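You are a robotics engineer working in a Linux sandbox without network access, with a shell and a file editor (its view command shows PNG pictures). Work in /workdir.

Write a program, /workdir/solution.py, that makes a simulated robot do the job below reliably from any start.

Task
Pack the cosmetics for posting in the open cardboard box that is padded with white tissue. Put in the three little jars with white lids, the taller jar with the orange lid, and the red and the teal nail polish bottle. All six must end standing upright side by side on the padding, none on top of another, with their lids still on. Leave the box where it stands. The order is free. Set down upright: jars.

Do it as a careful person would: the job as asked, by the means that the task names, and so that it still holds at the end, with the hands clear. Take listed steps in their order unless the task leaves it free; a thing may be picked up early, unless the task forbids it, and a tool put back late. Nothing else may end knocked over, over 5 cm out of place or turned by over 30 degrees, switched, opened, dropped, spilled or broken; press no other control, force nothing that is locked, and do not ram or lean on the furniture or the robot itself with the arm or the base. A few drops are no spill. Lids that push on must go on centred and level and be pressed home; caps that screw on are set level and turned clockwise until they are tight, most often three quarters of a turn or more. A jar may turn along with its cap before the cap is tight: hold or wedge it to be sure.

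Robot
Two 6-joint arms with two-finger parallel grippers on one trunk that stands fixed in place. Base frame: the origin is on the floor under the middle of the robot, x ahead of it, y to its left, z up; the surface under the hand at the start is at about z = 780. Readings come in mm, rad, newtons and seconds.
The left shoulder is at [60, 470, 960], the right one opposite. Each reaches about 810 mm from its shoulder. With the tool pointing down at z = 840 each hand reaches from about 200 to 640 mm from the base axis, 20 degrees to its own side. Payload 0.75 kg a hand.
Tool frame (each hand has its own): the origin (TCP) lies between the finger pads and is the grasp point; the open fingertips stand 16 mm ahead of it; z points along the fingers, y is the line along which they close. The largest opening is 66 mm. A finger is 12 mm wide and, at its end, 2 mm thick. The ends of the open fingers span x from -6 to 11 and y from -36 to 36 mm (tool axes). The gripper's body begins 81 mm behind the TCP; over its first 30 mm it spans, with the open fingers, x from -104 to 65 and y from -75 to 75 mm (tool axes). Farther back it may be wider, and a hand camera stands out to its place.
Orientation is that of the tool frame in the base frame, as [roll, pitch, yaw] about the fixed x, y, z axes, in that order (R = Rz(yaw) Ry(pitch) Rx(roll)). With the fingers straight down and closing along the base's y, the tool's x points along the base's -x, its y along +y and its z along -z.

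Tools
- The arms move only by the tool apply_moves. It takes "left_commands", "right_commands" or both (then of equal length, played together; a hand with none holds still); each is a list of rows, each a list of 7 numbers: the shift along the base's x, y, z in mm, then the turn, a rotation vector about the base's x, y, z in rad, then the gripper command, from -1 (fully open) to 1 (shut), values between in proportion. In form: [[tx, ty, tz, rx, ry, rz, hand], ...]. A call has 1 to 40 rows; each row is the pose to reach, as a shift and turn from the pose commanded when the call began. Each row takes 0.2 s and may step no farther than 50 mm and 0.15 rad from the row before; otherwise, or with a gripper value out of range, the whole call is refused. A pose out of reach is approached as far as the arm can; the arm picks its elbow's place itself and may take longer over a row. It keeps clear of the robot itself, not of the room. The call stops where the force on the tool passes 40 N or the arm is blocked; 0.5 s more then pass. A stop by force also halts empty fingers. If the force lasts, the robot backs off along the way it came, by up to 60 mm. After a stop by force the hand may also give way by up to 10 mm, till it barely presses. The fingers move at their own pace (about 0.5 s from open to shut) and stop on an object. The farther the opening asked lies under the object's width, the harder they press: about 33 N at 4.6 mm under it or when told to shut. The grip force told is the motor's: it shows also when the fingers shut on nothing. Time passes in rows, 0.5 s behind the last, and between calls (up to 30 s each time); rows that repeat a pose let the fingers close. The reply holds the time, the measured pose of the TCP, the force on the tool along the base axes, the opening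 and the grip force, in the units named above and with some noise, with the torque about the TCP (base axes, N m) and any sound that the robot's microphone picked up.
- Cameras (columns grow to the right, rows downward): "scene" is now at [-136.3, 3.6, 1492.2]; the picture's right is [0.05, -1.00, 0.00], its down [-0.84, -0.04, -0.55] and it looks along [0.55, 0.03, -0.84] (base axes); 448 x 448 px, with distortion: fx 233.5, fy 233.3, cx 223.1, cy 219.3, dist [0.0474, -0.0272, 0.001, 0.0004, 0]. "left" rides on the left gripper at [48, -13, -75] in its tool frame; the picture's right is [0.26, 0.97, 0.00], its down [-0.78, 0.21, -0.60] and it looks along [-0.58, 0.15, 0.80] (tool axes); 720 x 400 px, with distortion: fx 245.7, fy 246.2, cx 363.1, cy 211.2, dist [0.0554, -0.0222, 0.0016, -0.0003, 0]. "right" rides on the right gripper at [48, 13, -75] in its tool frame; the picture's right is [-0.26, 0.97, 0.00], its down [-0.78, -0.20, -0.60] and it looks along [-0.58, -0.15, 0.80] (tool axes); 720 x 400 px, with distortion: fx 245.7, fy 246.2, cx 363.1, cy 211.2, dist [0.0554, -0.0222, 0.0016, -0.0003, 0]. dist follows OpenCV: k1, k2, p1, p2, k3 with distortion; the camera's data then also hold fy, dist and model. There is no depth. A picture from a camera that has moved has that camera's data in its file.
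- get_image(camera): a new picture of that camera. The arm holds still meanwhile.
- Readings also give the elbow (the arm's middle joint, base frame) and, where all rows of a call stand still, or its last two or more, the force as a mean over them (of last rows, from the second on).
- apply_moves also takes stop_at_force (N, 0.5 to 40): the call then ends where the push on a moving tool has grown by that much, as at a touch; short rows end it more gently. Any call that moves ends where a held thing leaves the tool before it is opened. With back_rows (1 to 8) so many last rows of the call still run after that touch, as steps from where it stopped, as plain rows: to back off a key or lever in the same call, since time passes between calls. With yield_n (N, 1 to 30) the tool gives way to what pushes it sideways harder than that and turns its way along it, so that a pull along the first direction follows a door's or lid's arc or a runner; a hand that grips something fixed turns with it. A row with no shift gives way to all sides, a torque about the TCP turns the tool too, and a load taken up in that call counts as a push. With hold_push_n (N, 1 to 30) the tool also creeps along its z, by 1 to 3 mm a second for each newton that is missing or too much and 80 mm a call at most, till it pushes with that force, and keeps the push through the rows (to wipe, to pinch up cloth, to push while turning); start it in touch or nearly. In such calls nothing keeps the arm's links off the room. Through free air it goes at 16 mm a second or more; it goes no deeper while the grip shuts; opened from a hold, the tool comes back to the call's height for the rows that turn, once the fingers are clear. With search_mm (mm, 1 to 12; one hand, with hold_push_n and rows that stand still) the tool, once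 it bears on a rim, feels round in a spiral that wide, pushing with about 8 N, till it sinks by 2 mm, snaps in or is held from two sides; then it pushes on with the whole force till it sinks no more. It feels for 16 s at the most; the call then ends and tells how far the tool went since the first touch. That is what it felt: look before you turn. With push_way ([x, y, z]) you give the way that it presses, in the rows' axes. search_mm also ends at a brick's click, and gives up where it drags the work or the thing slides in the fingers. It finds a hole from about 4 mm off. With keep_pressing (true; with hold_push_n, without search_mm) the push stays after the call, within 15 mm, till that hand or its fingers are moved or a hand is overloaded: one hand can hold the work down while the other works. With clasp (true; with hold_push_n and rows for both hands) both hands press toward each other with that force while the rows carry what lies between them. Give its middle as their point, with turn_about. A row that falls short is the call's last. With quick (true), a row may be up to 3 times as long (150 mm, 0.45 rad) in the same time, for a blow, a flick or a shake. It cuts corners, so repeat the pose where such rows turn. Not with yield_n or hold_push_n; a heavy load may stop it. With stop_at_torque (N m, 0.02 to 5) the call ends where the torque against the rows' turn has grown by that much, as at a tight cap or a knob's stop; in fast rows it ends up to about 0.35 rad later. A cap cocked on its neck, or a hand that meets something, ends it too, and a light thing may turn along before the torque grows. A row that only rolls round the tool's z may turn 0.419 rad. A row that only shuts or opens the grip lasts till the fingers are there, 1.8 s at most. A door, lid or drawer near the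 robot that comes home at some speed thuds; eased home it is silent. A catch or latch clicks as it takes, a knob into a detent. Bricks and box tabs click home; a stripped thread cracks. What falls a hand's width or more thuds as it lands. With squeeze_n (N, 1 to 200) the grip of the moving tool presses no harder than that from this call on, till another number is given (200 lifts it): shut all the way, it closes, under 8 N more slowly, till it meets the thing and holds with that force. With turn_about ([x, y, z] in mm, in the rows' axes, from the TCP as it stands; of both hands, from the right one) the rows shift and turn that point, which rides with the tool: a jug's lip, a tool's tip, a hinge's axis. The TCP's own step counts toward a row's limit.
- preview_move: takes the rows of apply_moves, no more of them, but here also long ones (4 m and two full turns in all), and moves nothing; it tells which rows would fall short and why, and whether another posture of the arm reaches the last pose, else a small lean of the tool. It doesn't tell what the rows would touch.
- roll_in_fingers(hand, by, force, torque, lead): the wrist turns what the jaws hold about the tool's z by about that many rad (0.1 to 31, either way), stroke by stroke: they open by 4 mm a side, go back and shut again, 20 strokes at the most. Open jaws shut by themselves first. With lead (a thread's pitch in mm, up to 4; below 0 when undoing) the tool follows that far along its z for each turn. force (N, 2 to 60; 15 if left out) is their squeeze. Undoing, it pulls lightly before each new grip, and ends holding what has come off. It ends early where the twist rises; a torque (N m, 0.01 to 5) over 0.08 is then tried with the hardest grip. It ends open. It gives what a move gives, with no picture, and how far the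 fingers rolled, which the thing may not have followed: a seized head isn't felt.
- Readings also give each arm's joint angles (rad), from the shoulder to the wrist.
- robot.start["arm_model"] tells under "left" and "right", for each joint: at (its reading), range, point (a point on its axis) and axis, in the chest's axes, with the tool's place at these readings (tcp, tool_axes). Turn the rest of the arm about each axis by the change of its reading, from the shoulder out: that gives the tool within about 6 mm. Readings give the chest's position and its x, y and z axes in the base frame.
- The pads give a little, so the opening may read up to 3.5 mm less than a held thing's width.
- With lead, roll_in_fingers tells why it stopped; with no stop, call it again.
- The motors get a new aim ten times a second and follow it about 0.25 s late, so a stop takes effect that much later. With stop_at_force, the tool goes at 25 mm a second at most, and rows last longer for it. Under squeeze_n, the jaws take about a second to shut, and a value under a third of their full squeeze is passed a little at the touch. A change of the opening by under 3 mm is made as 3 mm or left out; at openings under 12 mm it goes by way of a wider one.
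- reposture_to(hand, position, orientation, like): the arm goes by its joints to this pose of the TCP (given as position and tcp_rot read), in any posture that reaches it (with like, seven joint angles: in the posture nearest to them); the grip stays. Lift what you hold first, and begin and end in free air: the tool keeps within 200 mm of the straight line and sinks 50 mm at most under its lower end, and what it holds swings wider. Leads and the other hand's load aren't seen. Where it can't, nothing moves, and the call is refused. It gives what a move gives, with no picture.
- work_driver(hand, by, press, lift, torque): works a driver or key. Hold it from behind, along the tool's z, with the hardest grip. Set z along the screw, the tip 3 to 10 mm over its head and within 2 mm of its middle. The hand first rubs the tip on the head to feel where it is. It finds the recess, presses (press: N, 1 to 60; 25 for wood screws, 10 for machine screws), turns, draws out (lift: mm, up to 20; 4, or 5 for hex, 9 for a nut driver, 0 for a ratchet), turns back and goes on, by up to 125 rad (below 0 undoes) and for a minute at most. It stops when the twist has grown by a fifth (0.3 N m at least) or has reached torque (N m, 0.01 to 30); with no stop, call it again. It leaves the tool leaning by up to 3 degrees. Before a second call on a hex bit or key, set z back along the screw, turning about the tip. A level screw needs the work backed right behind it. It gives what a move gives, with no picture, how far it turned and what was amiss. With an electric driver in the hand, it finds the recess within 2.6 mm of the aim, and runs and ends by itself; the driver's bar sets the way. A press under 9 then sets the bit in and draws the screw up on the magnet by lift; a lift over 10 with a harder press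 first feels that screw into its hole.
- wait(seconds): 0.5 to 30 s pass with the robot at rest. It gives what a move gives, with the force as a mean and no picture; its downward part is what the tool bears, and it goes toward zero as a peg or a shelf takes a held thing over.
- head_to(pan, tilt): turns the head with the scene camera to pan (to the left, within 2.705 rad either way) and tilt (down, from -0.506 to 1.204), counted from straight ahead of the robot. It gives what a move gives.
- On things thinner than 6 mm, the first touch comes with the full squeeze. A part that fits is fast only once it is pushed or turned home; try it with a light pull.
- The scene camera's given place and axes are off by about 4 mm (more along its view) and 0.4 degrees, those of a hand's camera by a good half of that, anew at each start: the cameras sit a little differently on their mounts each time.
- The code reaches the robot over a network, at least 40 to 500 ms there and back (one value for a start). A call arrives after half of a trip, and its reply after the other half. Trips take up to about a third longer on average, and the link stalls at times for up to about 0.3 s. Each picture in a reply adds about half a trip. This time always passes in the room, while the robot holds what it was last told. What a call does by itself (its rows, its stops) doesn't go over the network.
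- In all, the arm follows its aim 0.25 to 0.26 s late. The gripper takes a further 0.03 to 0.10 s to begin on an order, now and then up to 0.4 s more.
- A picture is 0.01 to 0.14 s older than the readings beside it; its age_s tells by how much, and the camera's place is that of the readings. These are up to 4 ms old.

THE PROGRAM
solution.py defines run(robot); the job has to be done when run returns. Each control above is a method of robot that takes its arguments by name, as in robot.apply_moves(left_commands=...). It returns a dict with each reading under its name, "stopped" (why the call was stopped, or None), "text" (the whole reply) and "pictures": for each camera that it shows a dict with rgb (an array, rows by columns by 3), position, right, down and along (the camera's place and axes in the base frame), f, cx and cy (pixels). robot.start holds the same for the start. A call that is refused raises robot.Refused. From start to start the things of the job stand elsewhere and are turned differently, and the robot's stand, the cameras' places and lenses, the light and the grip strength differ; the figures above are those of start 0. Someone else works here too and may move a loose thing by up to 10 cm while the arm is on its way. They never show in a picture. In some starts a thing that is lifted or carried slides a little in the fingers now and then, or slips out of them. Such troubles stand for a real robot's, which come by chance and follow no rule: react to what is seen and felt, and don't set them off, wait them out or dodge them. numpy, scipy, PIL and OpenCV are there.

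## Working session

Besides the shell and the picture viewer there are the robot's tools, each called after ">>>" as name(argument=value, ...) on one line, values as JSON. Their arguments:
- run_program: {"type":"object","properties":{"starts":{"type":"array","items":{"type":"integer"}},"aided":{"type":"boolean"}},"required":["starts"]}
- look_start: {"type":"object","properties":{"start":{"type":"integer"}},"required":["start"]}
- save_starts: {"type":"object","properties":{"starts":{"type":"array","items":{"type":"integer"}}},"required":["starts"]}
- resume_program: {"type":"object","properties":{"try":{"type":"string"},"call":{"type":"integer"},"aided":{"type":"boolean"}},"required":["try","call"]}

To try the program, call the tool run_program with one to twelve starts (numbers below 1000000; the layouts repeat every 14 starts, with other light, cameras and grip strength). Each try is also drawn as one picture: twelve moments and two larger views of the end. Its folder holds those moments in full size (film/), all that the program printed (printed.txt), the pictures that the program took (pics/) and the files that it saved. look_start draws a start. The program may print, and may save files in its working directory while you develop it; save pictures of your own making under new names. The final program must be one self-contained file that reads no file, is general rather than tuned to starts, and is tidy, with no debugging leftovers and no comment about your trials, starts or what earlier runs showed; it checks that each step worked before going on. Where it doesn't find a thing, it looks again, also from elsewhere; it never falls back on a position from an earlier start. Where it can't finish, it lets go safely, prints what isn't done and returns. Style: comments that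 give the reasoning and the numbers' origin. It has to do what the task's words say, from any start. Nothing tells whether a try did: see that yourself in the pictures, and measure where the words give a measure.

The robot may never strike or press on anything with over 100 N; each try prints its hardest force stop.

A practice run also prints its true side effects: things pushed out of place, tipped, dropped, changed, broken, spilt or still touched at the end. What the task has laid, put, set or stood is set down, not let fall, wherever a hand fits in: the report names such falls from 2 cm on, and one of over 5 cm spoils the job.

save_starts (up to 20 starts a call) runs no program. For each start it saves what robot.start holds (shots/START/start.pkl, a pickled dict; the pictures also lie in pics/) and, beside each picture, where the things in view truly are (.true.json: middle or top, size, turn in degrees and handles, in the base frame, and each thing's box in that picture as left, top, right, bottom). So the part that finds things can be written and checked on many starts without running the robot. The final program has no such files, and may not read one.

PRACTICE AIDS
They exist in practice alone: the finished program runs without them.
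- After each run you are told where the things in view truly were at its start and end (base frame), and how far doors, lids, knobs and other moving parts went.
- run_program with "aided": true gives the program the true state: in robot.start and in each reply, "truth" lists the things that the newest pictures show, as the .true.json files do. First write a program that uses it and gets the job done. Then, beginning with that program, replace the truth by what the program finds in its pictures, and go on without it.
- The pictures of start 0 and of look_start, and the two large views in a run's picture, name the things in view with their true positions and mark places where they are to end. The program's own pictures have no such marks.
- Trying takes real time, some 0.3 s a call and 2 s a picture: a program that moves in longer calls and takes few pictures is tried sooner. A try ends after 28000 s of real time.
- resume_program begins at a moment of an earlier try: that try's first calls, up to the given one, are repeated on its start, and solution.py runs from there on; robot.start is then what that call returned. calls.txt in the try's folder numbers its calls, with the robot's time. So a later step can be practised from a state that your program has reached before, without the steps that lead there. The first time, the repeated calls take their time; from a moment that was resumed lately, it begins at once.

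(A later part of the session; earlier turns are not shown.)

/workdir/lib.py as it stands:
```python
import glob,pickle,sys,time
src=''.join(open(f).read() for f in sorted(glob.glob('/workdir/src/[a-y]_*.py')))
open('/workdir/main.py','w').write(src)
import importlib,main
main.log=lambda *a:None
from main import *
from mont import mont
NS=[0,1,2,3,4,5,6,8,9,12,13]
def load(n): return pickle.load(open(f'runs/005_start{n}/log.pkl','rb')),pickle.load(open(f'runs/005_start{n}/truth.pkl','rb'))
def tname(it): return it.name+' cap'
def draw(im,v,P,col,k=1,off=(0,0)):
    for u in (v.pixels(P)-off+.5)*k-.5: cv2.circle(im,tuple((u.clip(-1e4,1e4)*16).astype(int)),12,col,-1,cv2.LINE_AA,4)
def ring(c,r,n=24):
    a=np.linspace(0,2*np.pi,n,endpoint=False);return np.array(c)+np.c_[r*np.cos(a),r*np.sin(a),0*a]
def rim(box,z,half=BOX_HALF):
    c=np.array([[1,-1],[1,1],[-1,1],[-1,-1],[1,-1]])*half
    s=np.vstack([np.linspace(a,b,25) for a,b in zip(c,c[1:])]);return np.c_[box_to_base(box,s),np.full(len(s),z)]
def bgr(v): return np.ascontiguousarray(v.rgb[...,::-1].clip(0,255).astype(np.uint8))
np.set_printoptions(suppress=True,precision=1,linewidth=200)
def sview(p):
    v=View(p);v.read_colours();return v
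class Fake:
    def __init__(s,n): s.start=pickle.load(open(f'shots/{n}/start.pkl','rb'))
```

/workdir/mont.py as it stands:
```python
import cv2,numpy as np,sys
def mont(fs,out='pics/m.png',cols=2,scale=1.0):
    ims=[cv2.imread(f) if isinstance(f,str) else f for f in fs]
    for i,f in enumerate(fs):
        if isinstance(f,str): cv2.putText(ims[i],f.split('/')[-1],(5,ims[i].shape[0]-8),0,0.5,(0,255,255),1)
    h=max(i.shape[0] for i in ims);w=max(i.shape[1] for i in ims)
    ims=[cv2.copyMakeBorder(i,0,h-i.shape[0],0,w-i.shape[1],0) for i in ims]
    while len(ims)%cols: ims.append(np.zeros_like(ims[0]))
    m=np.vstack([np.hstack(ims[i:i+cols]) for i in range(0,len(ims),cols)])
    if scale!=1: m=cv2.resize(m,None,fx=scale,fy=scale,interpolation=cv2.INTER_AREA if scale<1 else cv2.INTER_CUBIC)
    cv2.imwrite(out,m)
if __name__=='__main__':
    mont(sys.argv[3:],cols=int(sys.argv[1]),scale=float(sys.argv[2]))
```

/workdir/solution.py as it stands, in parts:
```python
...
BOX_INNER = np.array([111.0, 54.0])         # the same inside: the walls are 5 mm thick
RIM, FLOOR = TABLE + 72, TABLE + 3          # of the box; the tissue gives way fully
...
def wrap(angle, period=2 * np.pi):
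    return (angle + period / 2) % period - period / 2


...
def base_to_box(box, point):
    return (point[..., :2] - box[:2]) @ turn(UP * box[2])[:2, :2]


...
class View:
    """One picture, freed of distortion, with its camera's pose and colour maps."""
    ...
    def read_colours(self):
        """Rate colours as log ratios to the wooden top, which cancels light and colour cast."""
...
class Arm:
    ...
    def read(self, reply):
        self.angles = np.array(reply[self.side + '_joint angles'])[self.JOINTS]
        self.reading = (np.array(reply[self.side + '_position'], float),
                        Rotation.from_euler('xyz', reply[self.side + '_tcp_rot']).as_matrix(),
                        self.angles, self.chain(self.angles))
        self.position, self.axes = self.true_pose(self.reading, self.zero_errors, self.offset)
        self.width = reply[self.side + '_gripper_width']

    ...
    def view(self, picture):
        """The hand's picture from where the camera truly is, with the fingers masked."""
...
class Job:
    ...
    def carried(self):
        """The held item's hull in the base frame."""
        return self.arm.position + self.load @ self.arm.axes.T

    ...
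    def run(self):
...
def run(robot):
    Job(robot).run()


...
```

View /workdir/pics/m.png

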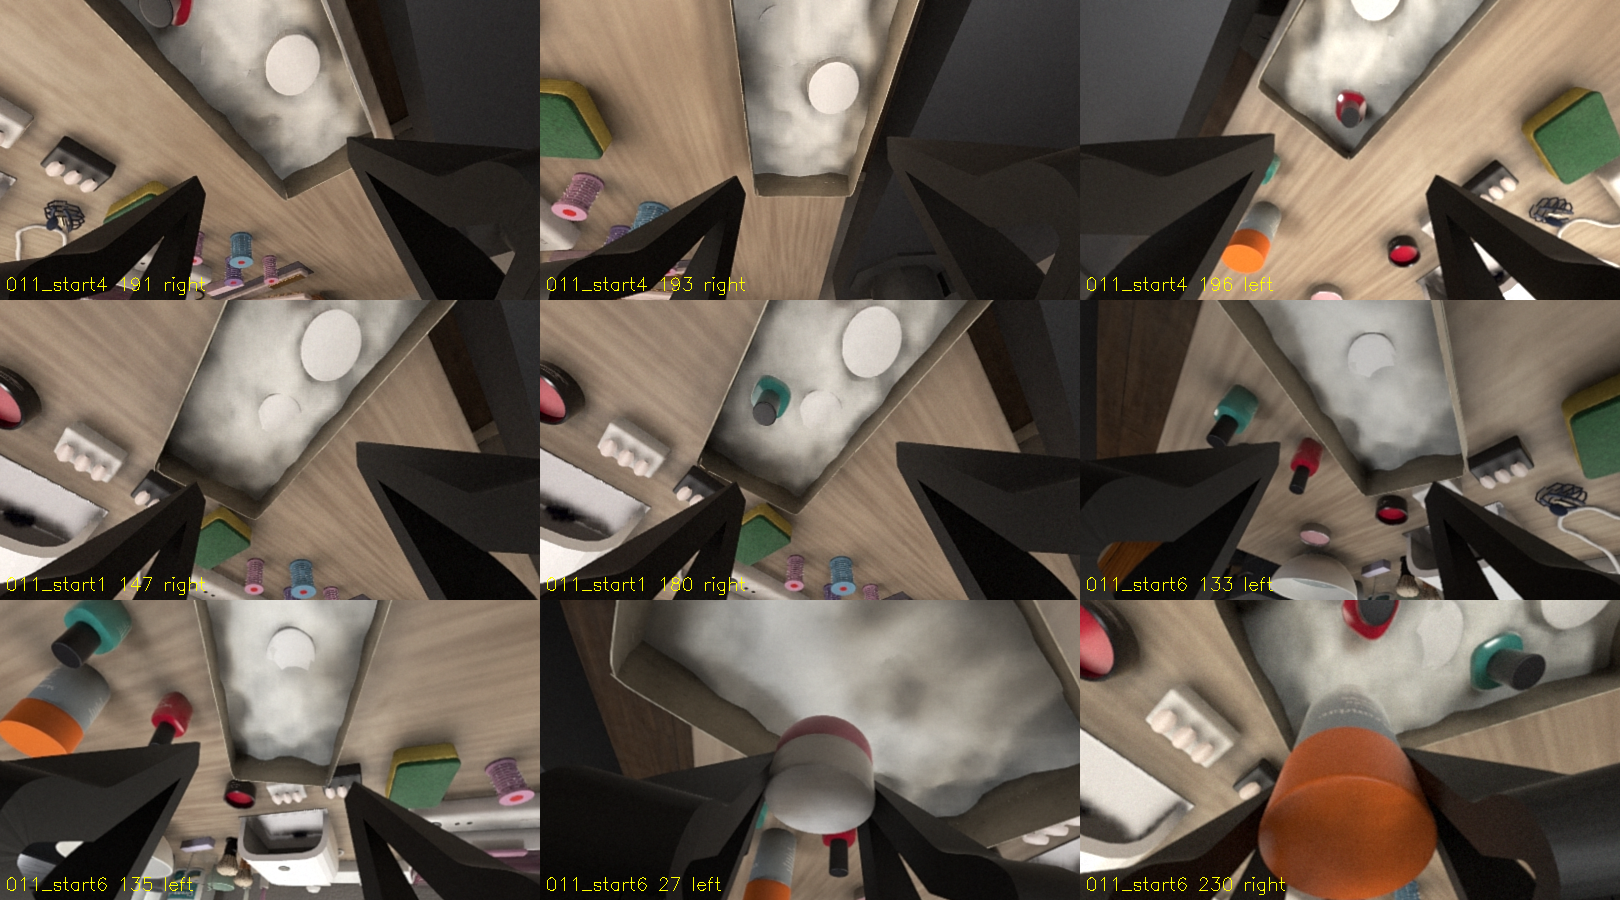

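```bash
cd /workdir && cat st.py; sed -n '/^\[228\]/,$p' runs/011_start6/log.txt | cut -c1-140 | head -14; python st.py 011_start6 236 247; cat > tl.py <<'E'
import pickle,sys,glob,numpy as np
st,C=pickle.load(open(glob.glob(f'runs/*{sys.argv[1]}')[-1]+'/calls.pkl','rb'))
for key in sys.argv[2:]:
    last=None;out=[]
    for i,c in enumerate(C):
        for t in c[2].get('truth',[]) if c[0]=='get_image' else []:
            if t['name']==key and 'centre' in t:
                p=np.r_[t['centre'],t['tilt']]
                if last is None or abs(p-last).max()>.9: out.append(f"{i+1}:{p.round().astype(int).tolist()}")
                last=p
    print(key,' '.join(out))
E
python tl.py 011_start6 'lip balm cap' 'lip balm jar' 'night cream cap' 'tissue box' 'eye cream cap' 'brow wax cap'; python st.py 011_start6 36 46
```

```text
import pickle,sys,glob,numpy as np
np.set_printoptions(suppress=True,precision=1,linewidth=200)
def show(run,a,b):
    d=glob.glob(f'runs/*{run}')[-1];st,C=pickle.load(open(d+'/calls.pkl','rb'));last=st
    for i,(n,k,o) in enumerate(C,1):
        if n!='apply_moves':
            if a<=i<=b: print(i,n,k)
            continue
        s=[x for x in k if x.endswith('commands')][0].split('_')[0];r=np.array(k[s+'_commands'])
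        if a<=i<=b: print(i,s[0],len(r),'cmd',r[-1,:3],'got',np.subtract(o[s+'_position'],last[s+'_position']),'z',o[s+'_position'][2],'dq',(1000*np.subtract(o[s+'_joint angles'],last[s+'_joint angles']))[[0,1,3,4,5,6]].round().astype(int),'F',np.array(o[s+'_contact_force']).round().astype(int),'w',o[s+'_gripper_width'],'dt %.1f'%(o['clock']-last['clock']),'STOP' if o['stopped'] else '')
        last=o
if __name__=='__main__':
  A=sys.argv[1:]
  for j in range(0,len(A),3): print('--',A[j]);show(A[j],int(A[j+1]),int(A[j+2]))
[228]    in hand [-0.2 -0.2  2.3] 1.00 width 45.60 [1.0, 0.44, 0.0, 0.0]
[230]    in hand [-0.  -0.4  1.7] 0.97 width 45.60 [0.97, 0.45, 0.3, 0.0]
[230]    box [-2.3  1.1  1.2 -0.1] 0.98
[241]    touch True [0.9 0.2 1.1]
[242]    opened [-2.3 -0.6 -5. ]
[243]    up [-1.3  1.5]
[244]    up [1.5 0.4]
[245]    up [1.7 0.5]
[247]    inspect [-0.9 -0.3  0.3 -0.1] 0.93
[247]    sight eye cream [ 0.3 -0.   0.9] 1.00
[247]    packed eye cream [82.4  0.4] [82.   0.4]
[247]    sight red nail polish [-1.1  0.8  0.7] 0.73
[247]    packed red nail polish [-36.   27.3] [-34.7  26.9]
[247]    sight teal nail polish [-0.2 -0.2 -2.1] 0.83
-- 011_start6
236 r 1 cmd [ -1.2   2.4 -12.1] got [  0.1   1.4 -11. ] z 870.9 dq [  0   9  19   3 -37   0] F [5 4 5] w 45.6 dt 0.9 
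237 r 1 cmd [ -0.1  -0.2 -12. ] got [  0.6   0.8 -12.8] z 858.1 dq [  0  16  15   0 -32  -3] F [4 4 6] w 45.6 dt 1.0 
238 r 1 cmd [-0.6 -0.9 -3.9] got [-0.7 -1.3 -4. ] z 854.1 dq [  3   0  14 -10 -14   7] F [4 5 5] w 45.6 dt 1.0 
239 r 1 cmd [ 1.4 -1.  -4.1] got [ 0.6  0.7 -3.1] z 851.0 dq [-3  3  4 10 -8 -5] F [4 4 6] w 45.6 dt 0.9 
240 r 1 cmd [-2.   1.1 -3.9] got [ 0.5 -0.1 -0.6] z 850.4 dq [ 1  0  3 -5 -7  1] F [11 10 12] w 45.6 dt 1.0 
241 r 1 cmd [-1.2 -0.1 -3.9] got [-0.1  0.1 -0.3] z 850.1 dq [  0  -5  11  -2 -12   2] F [10  8 12] w 45.6 dt 0.9 
242 r 3 cmd [0. 0. 0.] got [-3.2 -0.9 -6.1] z 844.0 dq [2 7 7 5 0 0] F [4 4 5] w 55.4 dt 1.4 
243 r 3 cmd [ 4.5  4.6 34.1] got [-1.2  1.5  5.7] z 849.7 dq [  4   2 -21   0  27   5] F [-3 -3 -8] w 55.4 dt 1.3 
244 r 2 cmd [ 2.3 -3.5 24.4] got [ 3.  -1.1 23.8] z 873.5 dq [ -6 -23 -40   0  60  -7] F [ 4  4 -7] w 55.4 dt 1.3 
245 r 6 cmd [-1.9 -1.1 46.1] got [ 0.5  0.2 48.6] z 922.1 dq [  0 -37 -96   0 124   4] F [ -5  -4 -10] w 55.4 dt 2.0 
246 r 8 cmd [-60.5   4.7  46.3] got [-56.7   6.2  50.9] z 973.0 dq [ 102 -127   56  -35  117  406] F [16 19  2] w 66.0 dt 2.3 
247 get_image {'camera': 'right'}
lip balm cap 4:[350, 210, 799, 0] 25:[356, 210, 894, 0] 27:[338, -90, 888, 2] 49:[336, -89, 802, 0] 111:[336, -88, 802, 0] 133:[333, -85, 802, 0] 215:[333, -84, 802, 0]
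lip balm jar 4:[350, 210, 791, 0] 25:[356, 210, 886, 0] 27:[338, -90, 880, 2] 49:[336, -89, 794, 0] 99:[336, -88, 794, 0] 133:[333, -85, 794, 0]
night cream cap 4:[350, -300, 862, 0] 228:[351, -300, 960, 1] 230:[441, -78, 947, 1] 247:[449, -84, 865, 0]
tissue box 12:[371, -83, 816, 0] 49:[372, -83, 816, 0] 99:[372, -82, 816, 0] 133:[369, -79, 816, 0]
eye cream cap 4:[400, 140, 813, 0] 109:[404, 143, 905, 0] 111:[299, -61, 909, 3] 133:[295, -52, 816, 0]
brow wax cap 4:[310, 140, 803, 0] 63:[335, 154, 803, 0] 78:[337, 157, 897, 1] 80:[377, -87, 888, 1] 99:[374, -80, 806, 0] 133:[372, -77, 806, 0]
-- 011_start6
36 l 1 cmd [ 2.7  1.2 -4.1] got [-0.4  1.1 -6.3] z 806.6 dq [ 0 11  2  0 -7 -6] F [-4  6  4] w 35.4 dt 0.9 
37 l 1 cmd [ 0.9 -0.9 -4. ] got [ 0.6 -0.7 -5.3] z 801.3 dq [  0   0  19   2 -30   0] F [ 3 -7  4] w 35.4 dt 1.0 
38 l 1 cmd [ 1.2 -2.1 -0.3] got [ 0.6 -0.9 -2.5] z 798.8 dq [ -2  14 -19   7  10  -5] F [-15  28   2] w 35.4 dt 0.9 
39 l 1 cmd [-4.6  1.1 -7.8] got [ 0.5 -0.8 -1.5] z 797.3 dq [  0   0   7   0 -14   0] F [ 7 -9 10] w 35.4 dt 1.0 
40 l 1 cmd [-0.8  1.6 -3.9] got [-0.1  0.   0. ] z 797.3 dq [  0  -7  16   0 -15   0] F [ 3 -4  6] w 35.4 dt 1.1 
41 l 1 cmd [ 0.2 -0.4 -0.2] got [-0.5  0.8 -0.3] z 797.0 dq [  2   7 -16  -3  21  -2] F [-11  24   8] w 35.4 dt 1.0 
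42 l 3 cmd [0. 0. 0.] got [-1.1 -0.8 -0.2] z 796.8 dq [  2  12 -26  -4  22   0] F [-8 15  9] w 45.2 dt 1.5 
43 l 3 cmd [ 2.8 -5.3 34.1] got [-1.4  1.3  1.2] z 798.0 dq [ 1 -2 -2 -2 14  2] F [ 13 -27  -4] w 45.6 dt 1.6 
44 l 2 cmd [ 1.3 -0.5 28.9] got [ 1.7  0.5 23.6] z 821.6 dq [ -3 -28 -26  -1  54   4] F [ 14 -27  -4] w 45.6 dt 1.3 
45 l 8 cmd [-4.2  7.  58.5] got [-0.7  0.9 87.8] z 909.4 dq [   2    0 -297  -11  318   38] F [-15  28  -4] w 45.6 dt 2.3 
46 l 1 cmd [ -7.2  14.2 -10.6] got [ -8.1  15.  -24. ] z 885.4 dq [ 1  2 63 -5 30 12] F [-5 11 -5] w 66.0 dt 2.3 
```

```bash
cd /workdir && cat replay.py; python - <<'E'
import pickle
st,C=pickle.load(open('runs/011_start6/calls.pkl','rb'))
for i in range(229,247):
    print(i+1,C[i][0],[(t['centre'],t['tilt']) for t in C[i][2].get('truth',[]) if t['name'].startswith('night') and 'centre' in t])
E
```

```text
"""Replay a run's own solution.py on its recorded replies, collecting the box views."""
import pickle,glob,sys,numpy as np,copy,os
def replay(d):
    st,C=pickle.load(open(d+'/calls.pkl','rb'));G={'__name__':'rp'};src=open(d+'/solution.py').read()
    import types;m=types.ModuleType('rp');sys.modules['rp']=m;exec(compile(src,'sol','exec'),m.__dict__);out=[];state={'i':0}
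    class Rb:
        start=st
        class Refused(Exception):pass
        def __getattr__(s,n):
            def f(**k):
                c=C[state['i']];state['i']+=1;assert c[0]==n,(state,c[0],n);return c[2]
            return f
    fb=m.fit_box;job=m.Job(Rb())
    def spy(view,box,sigma,*a,**k):
        r=fb(view,box,sigma,*a,**k);c=C[state['i']-1]
        if c[1]['camera']!='scene':
            arm=job.arms[c[1]['camera']]
            out.append(dict(run=d[5:],i=state['i'],side=arm.side,pic=c[2]['pictures'][arm.side],truth=c[2].get('truth'),eye=view.eye,axes=view.axes,free=view.free.astype(np.uint8),box=np.array(box),fit=r,item=job.held and job.held.name,tcp=arm.position,tool=arm.axes,hold=getattr(job,'hold',None),step=job.held and job.plan[job.held][1]))
        return r
    m.fit_box=spy
    try: job.run()
    except Exception as e: print(d,'ended',repr(e)[:100])
    for o in out:
        after=[t for c in C[o['i']:] if c[0]=='get_image' for t in c[2].get('truth',[]) if o['item'] and t['name'].startswith(o['item']) and 'centre' in t]
        o['after']=after[0] if after else None
    return out
if __name__=='__main__':
    for a in sys.argv[1:]:
        O=sum([replay(d) for d in sorted(glob.glob(f'runs/{a}_start*'))],[]);pickle.dump(O,open(f'pics/boxviews_{a}.pkl','wb'));print(len(O))
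230 get_image [([441.0, -79.0, 908.0], 1), ([441.0, -78.0, 947.0], 1)]
231 apply_moves [([438.0, -79.0, 901.0], 0), ([438.0, -79.0, 940.0], 0)]
232 apply_moves [([436.0, -80.0, 889.0], 1), ([436.0, -80.0, 928.0], 1)]
233 apply_moves [([436.0, -80.0, 878.0], 1), ([436.0, -80.0, 917.0], 1)]
234 apply_moves [([437.0, -80.0, 869.0], 1), ([437.0, -80.0, 908.0], 1)]
235 apply_moves [([436.0, -81.0, 856.0], 1), ([436.0, -81.0, 896.0], 1)]
236 apply_moves [([437.0, -80.0, 845.0], 0), ([437.0, -80.0, 885.0], 0)]
237 apply_moves [([438.0, -79.0, 833.0], 1), ([437.0, -79.0, 872.0], 1)]
238 apply_moves [([437.0, -80.0, 828.0], 1), ([436.0, -80.0, 868.0], 1)]
239 apply_moves [([437.0, -80.0, 826.0], 1), ([437.0, -80.0, 865.0], 1)]
240 apply_moves [([438.0, -80.0, 825.0], 0), ([438.0, -80.0, 865.0], 0)]
241 apply_moves [([438.0, -80.0, 825.0], 0), ([438.0, -80.0, 865.0], 0)]
242 apply_moves [([438.0, -80.0, 825.0], 0), ([438.0, -80.0, 865.0], 0)]
243 apply_moves [([438.0, -80.0, 825.0], 0), ([438.0, -80.0, 865.0], 0)]
244 apply_moves [([443.0, -82.0, 828.0], 8), ([438.0, -80.0, 867.0], 8)]
245 apply_moves [([449.0, -84.0, 825.0], 0), ([449.0, -84.0, 865.0], 0)]
246 apply_moves [([449.0, -84.0, 825.0], 0), ([449.0, -84.0, 865.0], 0)]
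247 get_image [([449.0, -84.0, 825.0], 0), ([449.0, -84.0, 865.0], 0)]
```

```bash
cd /workdir && cat > replay.py <<'E'
"""Replay a run's own solution.py on its recorded replies, collecting the hand's box views."""
import pickle,glob,sys,numpy as np,types
from multiprocessing import Pool
def replay(d):
    st,C=pickle.load(open(d+'/calls.pkl','rb'));src=open(d+'/solution.py').read()
    m=types.ModuleType('rp');sys.modules['rp']=m;exec(compile(src,'sol','exec'),m.__dict__);out=[];state={'i':0}
    class Rb:
        start=st
        class Refused(Exception):pass
        def __getattr__(s,n):
            def f(**k):
                c=C[state['i']];state['i']+=1;assert c[0]==n,(state,c[0],n);return c[2]
            return f
    fb=m.refit_box;job=m.Job(Rb())
    def spy(view,box,within):
        r=fb(view,box,within);c=C[state['i']-1];arm=job.arm
        out.append(dict(run=d[5:],i=state['i'],side=arm.side,pic=c[2]['pictures'][arm.side],truth=c[2].get('truth'),eye=view.eye,axes=view.axes,free=view.free.astype(np.uint8),box=np.array(box),within=within,fit=r,item=job.held and job.held.name,tcp=arm.position,tool=arm.axes,top=job.held and job.carried()[1],zero=arm.zero_errors,offset=arm.offset))
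        return r
    m.refit_box=spy
    try: job.run()
    except Exception as e: print(d,'ended',repr(e)[:100])
    return out
if __name__=='__main__':
    for a in sys.argv[1:]:
        with Pool(2) as P: O=sum(P.map(replay,sorted(glob.glob(f'runs/{a}_start*'))),[])
        pickle.dump(O,open(f'pics/boxviews_{a}.pkl','wb'));print(len(O))
E
time OMP_NUM_THREADS=1 python replay.py 011; cat > bv.py <<'E'
from lib import *
def mk(o):
    v=View(o['pic'],o['eye'],o['axes']);v.free=o['free'].astype(np.float32);v.read_colours();return v
def implied(o):
    """the box in the arm's frame, as implied by the held item's true place"""
    T={t['name']:t for t in o['truth'] if 'centre' in t};b=T.get('tissue box');c=T.get(str(o['item'])+' cap')
    if not b or not c: return None
    top=np.r_[c['centre'][:2],c['foot_top_z'][1]];d=o['top']-top
    yaw=np.radians(b['yaw']);yaw=o['box'][2]+wrap(yaw-o['box'][2],np.pi)
    return np.r_[np.array(b['centre'][:2])+d[:2],yaw],RIM+d[2]
if __name__=='__main__':
    O=pickle.load(open(f'pics/boxviews_{sys.argv[1]}.pkl','rb'));ims=[]
    for o in O:
        im=implied(o)
        if im is not None and len(sys.argv)==2: print(o['run'],o['i'],o['item'][:4],'fit-true',base_to_box(im[0],o['fit'][0]),'z %.1f'%(o['fit'][1]-im[1]),'prior-true',base_to_box(im[0],o['box']),'z %.1f'%(RIM-im[1]),'share %.2f'%o['fit'][2])
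        if f"{o['run'].split('start')[1]}:{o['i']}" in sys.argv[2:]:
            v=mk(o);I=cv2.resize(bgr(v),None,fx=1.25,fy=1.25);draw(I,v,rim(o['fit'][0],o['fit'][1],BOX_INNER),(0,0,255),1.25)
            if im is not None: draw(I,v,rim(im[0],im[1],BOX_INNER),(0,255,0),1.25)
            ims.append(I[:330])
    if ims: mont(ims,cols=2)
E
python bv.py 011; python bv.py 011 6:12 6:14 6:27 6:80 4:149 4:151
```

```text
Looking again: the lip balm has slid to the fingertips
Not sure: the red nail polish was set into the box but is not seen standing there.
Looking again: the teal nail polish came loose or was caught as it was lifted
Looking again: the brow wax came loose or was caught as it was lifted
63
011_start1 27 lip  fit-true [-1.6 -2.2] z 1.2 prior-true [-0.2 -3.6] z -1.4 share 1.00
011_start1 57 brow fit-true [-1.  -2.4] z 2.2 prior-true [-0.2 -2.8] z -0.2 share 1.00
011_start1 86 eye  fit-true [ 0.2 -3. ] z 0.3 prior-true [-0.4 -3.3] z -1.4 share 1.00
011_start1 129 red  fit-true [1.7 0.6] z 2.3 prior-true [ 0.7 -0.2] z 0.4 share 0.99
011_start1 162 teal fit-true [-1.5  0.5] z 1.1 prior-true [ 0.5 -0.4] z -1.3 share 1.00
011_start1 195 nigh fit-true [-3.4 -1.5] z 1.2 prior-true [-1.3 -0.5] z -1.5 share 1.00
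011_start2 27 lip  fit-true [ 0.5 -1.1] z 2.3 prior-true [ 1.3 -1.9] z -0.0 share 0.94
011_start2 56 brow fit-true [-1.1 -2.7] z 2.9 prior-true [ 1.  -3.4] z 0.4 share 1.00
011_start2 86 eye  fit-true [-2.9 -2.7] z 1.2 prior-true [-0.2 -3.3] z -0.1 share 1.00
011_start2 131 red  fit-true [ 1.8 -3.3] z 2.4 prior-true [ 2.  -0.9] z 1.3 share 1.00
011_start2 182 teal fit-true [ 2.  -1.7] z 3.1 prior-true [ 1.9 -0.4] z 1.7 share 0.98
011_start2 215 nigh fit-true [ 1.2 -0.8] z 1.8 prior-true [2.5 0.6] z 1.2 share 1.00
011_start4 57 lip  fit-true [-3.1  0.2] z 6.3 prior-true [-2.2  0.3] z 1.9 share 1.00
011_start4 87 brow fit-true [-0.  -1.4] z 1.2 prior-true [-2.2 -1.1] z -1.5 share 1.00
011_start4 120 eye  fit-true [-1.1 -4.1] z 5.5 prior-true [-3.2 -3.1] z 4.2 share 0.95
011_start4 169 red  fit-true [ 1.  -1.1] z 3.9 prior-true [ 6.8 -5.1] z 3.2 share 1.00
011_start4 225 teal fit-true [ 0.3 -4.9] z 0.2 prior-true [ 0.9 -8.1] z -2.3 share 1.00
011_start4 258 nigh fit-true [-0.3 -3.1] z 1.0 prior-true [ 5.7 -4.9] z 0.8 share 0.98
011_start6 27 lip  fit-true [-10.3  -4.8] z 1.3 prior-true [-12.4  -1.9] z 3.8 share 0.91
011_start6 80 brow fit-true [-2.8 -4.1] z 0.9 prior-true [-5.7  3.1] z 0.9 share 1.00
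011_start6 111 eye  fit-true [-3.8 -3. ] z 5.9 prior-true [-7.3  4.1] z 4.3 share 0.84
011_start6 164 red  fit-true [-1.  -3.5] z 1.9 prior-true [-3.2 -3. ] z -0.0 share 1.00
011_start6 197 teal fit-true [-3.3 -1.4] z 1.1 prior-true [-3.9 -2.4] z -1.2 share 1.00
011_start6 230 nigh fit-true [-0.9 -3.3] z -1.4 prior-true [-3.5 -3. ] z -2.6 share 0.98
real	0m53.351s
user	1m35.694s
sys	0m3.696s
```

View /workdir/pics/m.png

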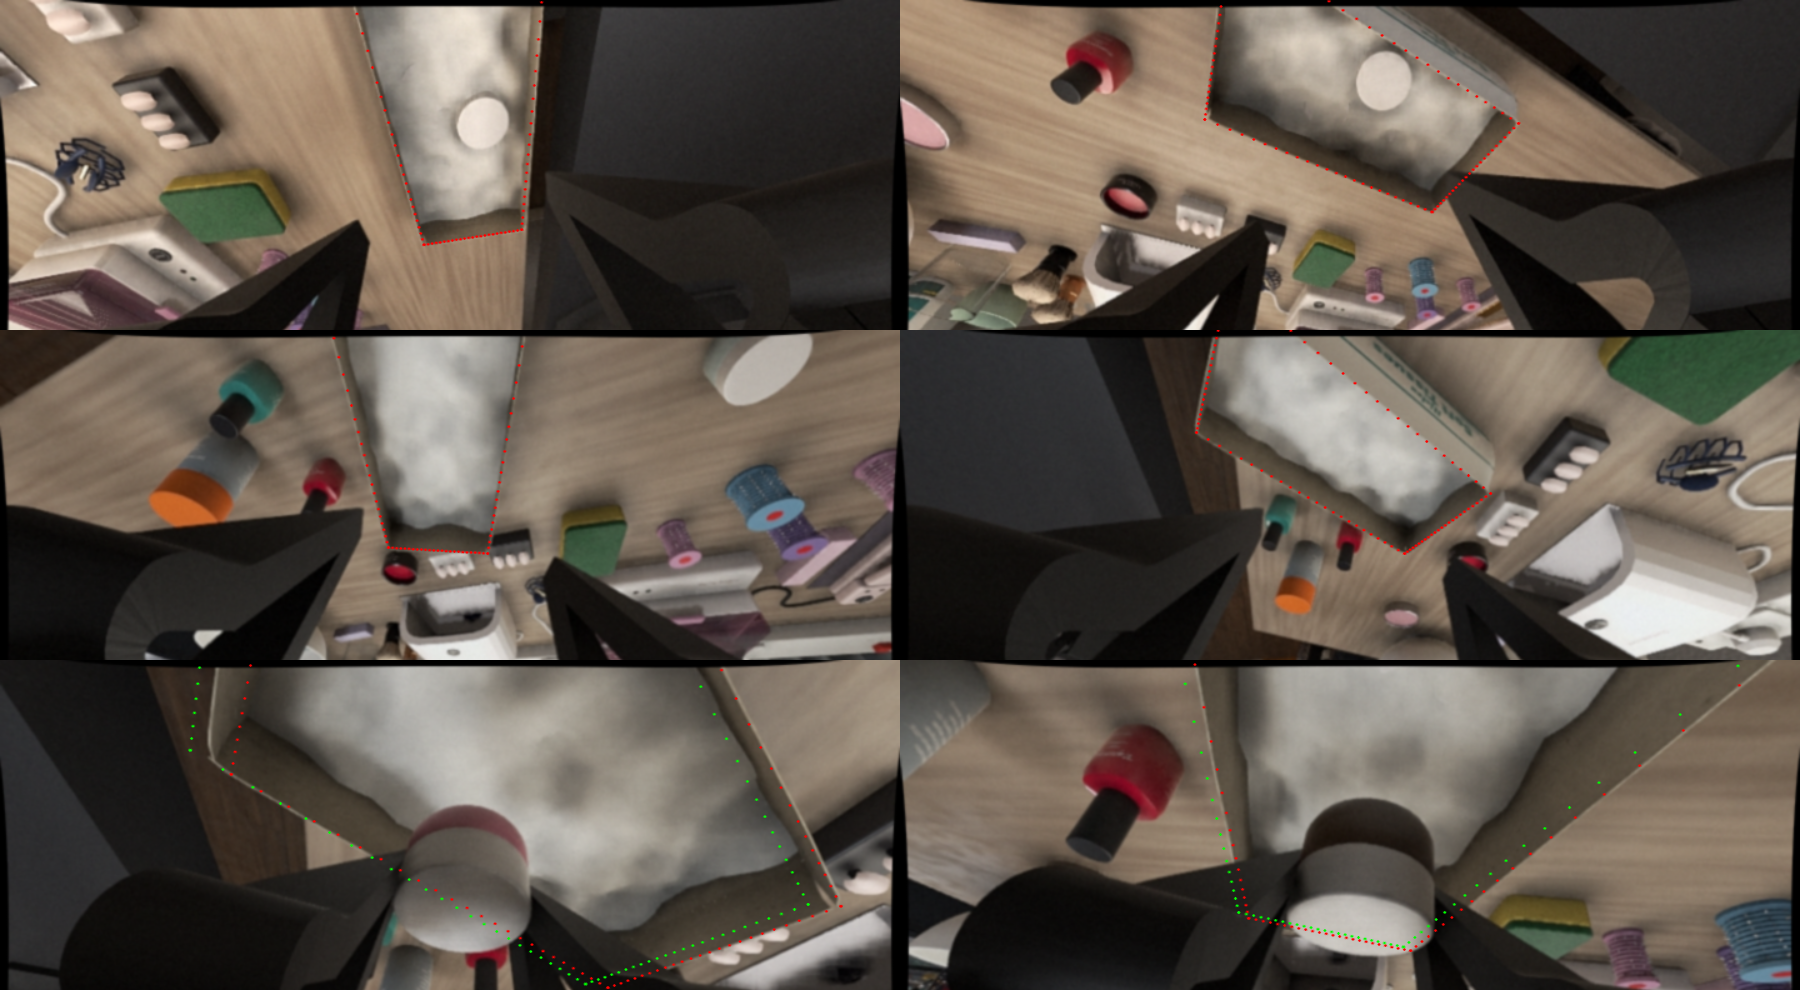

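```bash
cd /workdir && python acc.py 009 008 | cut -c1-200
```

```text
008_start0 flip lip[-3.6 -2.9] s1.00 bro[-3.2 -3.6] s1.00 eye[-3.4 -4.5] s0.97 red[ 2.  -1.5] s0.98 tea[ 1.8 -0.9] s0.94
008_start1 flip lip[-3.5  1.5] s0.98 bro[-0.1 -1.2] s1.00 eye[-2.4 -3.6] s1.00 red[-1.5 -1.2] s0.99 tea[-5.4 -2.8] s0.98 nig[ 1.8 -0.2] s0.98
008_start10 flip lip[-7.7  0.4] s0.98 bro[-2.5 -0.4] s1.00 eye[-3.3 -5.2] s1.00 red[ 2.  -2.9] s0.98 tea[-1.  -2.4] s1.00 nig[ -1.6 -10. ] s1.00
008_start2 flip lip[ 0.9 -4.7] s0.99 bro[-0.7 -4.5] s0.97 eye[-0.4 -3.1] s1.00 red[-0.2 -1.4] s0.99 tea[1.2 5.9] s1.00 nig[-5.3 -2.4] s1.00
008_start4 flip lip[-1.6 -1.6] s0.99 bro[-2.1 -7.6] s1.00 eye[-3.8 -4.9] s0.87 red[-4.2 -5.6] s0.96
008_start5 flip lip[-4.4 -3.6] s1.00 bro[ 0.  -2.4] s1.00 eye[-1.7 -4. ] s0.96 red[ 0.2 -0.7] s1.00 tea[ 0.8 -4.1] s1.00 nig[ 4.8 -3.3] s1.00
008_start6 flip lip[ -7.8 -12.7] s0.70 BOX4 bro[-11.9  -4.6] s0.74 BOX2 eye[-4.3 -1.5] s0.98
008_start7 flip lip[-2.8 -0.5] s0.99 bro[-1.5 -3.9] s1.00 eye[-3.2 -1. ] s0.96 red[ 4.7 -2. ] s0.91 tea[-0.7  0.3] s1.00 nig[ 4.1 -2.4] s0.94
008_start8 same lip[-7.1 25. ] s0.91 bro[-8.   1.9] s1.00 TILT90 eye[-1.2  2.4] s1.00 red[0.3 1.6] s1.00 tea[-4.7  1.6] s0.89 nig[ 4.1 -0.2] s1.00
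008_start9 same lip[-0.6 -0.4] s1.00 bro[-2.1  0.4] s0.97 eye[-0.1  1.8] s1.00 red[ 5.2 -0.6] s1.00 tea[3.5 3.6] s1.00 nig[ 2.5 -0. ] s1.00
009_start0 flip lip[-2.3 -2.6] s1.00 bro[-2.5 -5.3] s1.00 eye[-3.2 -2.9] s0.96 red[ 2.1 -3.1] s1.00 tea[-1.2 -3.6] s1.00 nig[ 1.9 -4. ] s1.00
009_start1 flip lip[ 0.  -3.2] s1.00 bro[-1.4 -3.1] s0.98 eye[ 0.3 -3.7] s1.00 tea[-1.4 -0.1] s1.00 nig[-0.4 -0.1] s1.00
009_start10 flip lip[-2.9 -6.7] s1.00 bro[-1.9 -2.3] s1.00 eye[-2.3 -2.5] s0.94 red[ 1.3 -2.4] s1.00 tea[ 0.4 -2.8] s1.00 nig[ 2.4 -3.1] s1.00
009_start11 flip lip[-4.4 -2.1] s1.00 bro[-3.6 -3.2] s1.00 eye[-3.8 -3.8] s1.00 red[ 1.9 -2.9] s1.00 tea[-2.2 -2.3] s1.00 nig[0.8 0.1] s0.90
009_start2 flip lip[ 0.2 -3.2] s1.00 bro[-0.2 -4.3] s1.00 eye[ 1.8 -0.9] s1.00 red[-0.7 -1.4] s1.00
009_start4 flip lip[-3.6 -2.7] s1.00 bro[-1.3 -0.7] s0.86 eye[-3.6 -1.8] s1.00 red[ 0.  -1.7] s1.00 nig[ 2.9 -4.4] s1.00
009_start6 flip lip[ -9.7 -18.6] s0.79 BOX11 bro[-7.7 -5.9] s0.81 BOX4 eye[-7.  -2.9] s1.00 red[-2.1 10.6] s0.71 tea[-0.8  5.5] s0.91 nig[-10.3   1.1] s0.97 BOX4
009_start8 same lip[-0.3  1.7] s0.96 bro[0.5 1.5] s1.00 eye[-1.  -0.3] s0.98 red[ 2.6 -2.1] s1.00 tea[ 3.8 -0.2] s1.00 nig[4.3 0.9] s0.98
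98 rms [3.6 4.7] max [11.9 25. ]
```

```bash
cd /workdir && cat > force.py <<'E'
import pickle,glob,sys,numpy as np
for d in sorted(sum([glob.glob(f'runs/{a}_start*') for a in sys.argv[1:]],[])):
    st,C=pickle.load(open(d+'/calls.pkl','rb'));F=[]
    for i,(n,k,o) in enumerate(C,1):
        if n=='apply_moves':
            s=[x for x in k if x.endswith('commands')][0].split('_')[0]
            F.append((round(np.linalg.norm(o[s+'_contact_force'])),i,s[0],round(o[s+'_joint angles'][3],2),round(o[s+'_joint angles'][5],2)))
    print(d[5:],sorted(F)[::-1][:4],'min elbow',min(f[3] for f in F))
E
python force.py 009 011 | sed 's/np.float64//g'
```

```text
009_start0 [(31, 160, 'r', 0.83, 1.28), (30, 162, 'r', 0.89, 1.22), (29, 159, 'r', 0.75, 1.36), (29, 126, 'r', 0.79, 1.3)] min elbow 0.75
009_start1 [(35, 63, 'l', 0.9, 1.52), (34, 145, 'r', 0.84, 1.46), (33, 64, 'l', 0.96, 1.46), (32, 61, 'l', 0.85, 1.56)] min elbow 0.76
009_start10 [(33, 163, 'r', 0.89, 1.37), (32, 129, 'r', 0.9, 1.51), (32, 127, 'r', 0.86, 1.54), (31, 164, 'r', 0.95, 1.32)] min elbow 0.78
009_start11 [(38, 124, 'r', 0.81, 1.29), (36, 126, 'r', 0.87, 1.22), (29, 92, 'l', 0.91, 1.55), (26, 191, 'r', 1.35, 1.35)] min elbow 0.69
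009_start2 [(34, 129, 'r', 0.77, 1.0), (32, 128, 'r', 0.66, 1.13), (26, 132, 'r', 0.78, 0.98), (26, 95, 'l', 1.21, 1.29)] min elbow 0.66
009_start4 [(35, 150, 'r', 0.87, 1.39), (33, 149, 'r', 0.82, 1.44), (30, 147, 'r', 0.83, 1.42), (30, 146, 'r', 0.79, 1.47)] min elbow 0.79
009_start6 [(36, 33, 'l', 0.76, 1.36), (34, 201, 'r', 0.76, 1.62), (34, 66, 'l', 0.82, 1.42), (34, 34, 'l', 0.83, 1.28)] min elbow 0.66
009_start8 [(38, 65, 'l', 0.76, 1.46), (37, 66, 'l', 0.81, 1.42), (37, 63, 'l', 0.64, 1.57), (36, 131, 'r', 0.83, 1.24)] min elbow 0.64
011_start1 [(33, 196, 'r', 0.87, 1.31), (33, 13, 'l', 0.81, 1.67), (32, 197, 'r', 0.93, 1.24), (32, 11, 'l', 0.84, 1.64)] min elbow 0.81
011_start2 [(34, 216, 'r', 0.79, 1.03), (33, 217, 'r', 0.85, 0.97), (33, 133, 'r', 0.84, 0.96), (33, 132, 'r', 0.77, 1.03)] min elbow 0.62
011_start4 [(40, 226, 'r', 0.72, 1.07), (38, 224, 'r', 0.66, 1.16), (37, 227, 'r', 0.8, 1.0), (33, 168, 'r', 0.77, 1.62)] min elbow 0.66
011_start6 [(37, 29, 'l', 0.73, 1.19), (37, 28, 'l', 0.65, 1.26), (35, 113, 'l', 0.8, 1.41), (35, 112, 'l', 0.74, 1.45)] min elbow 0.44
```

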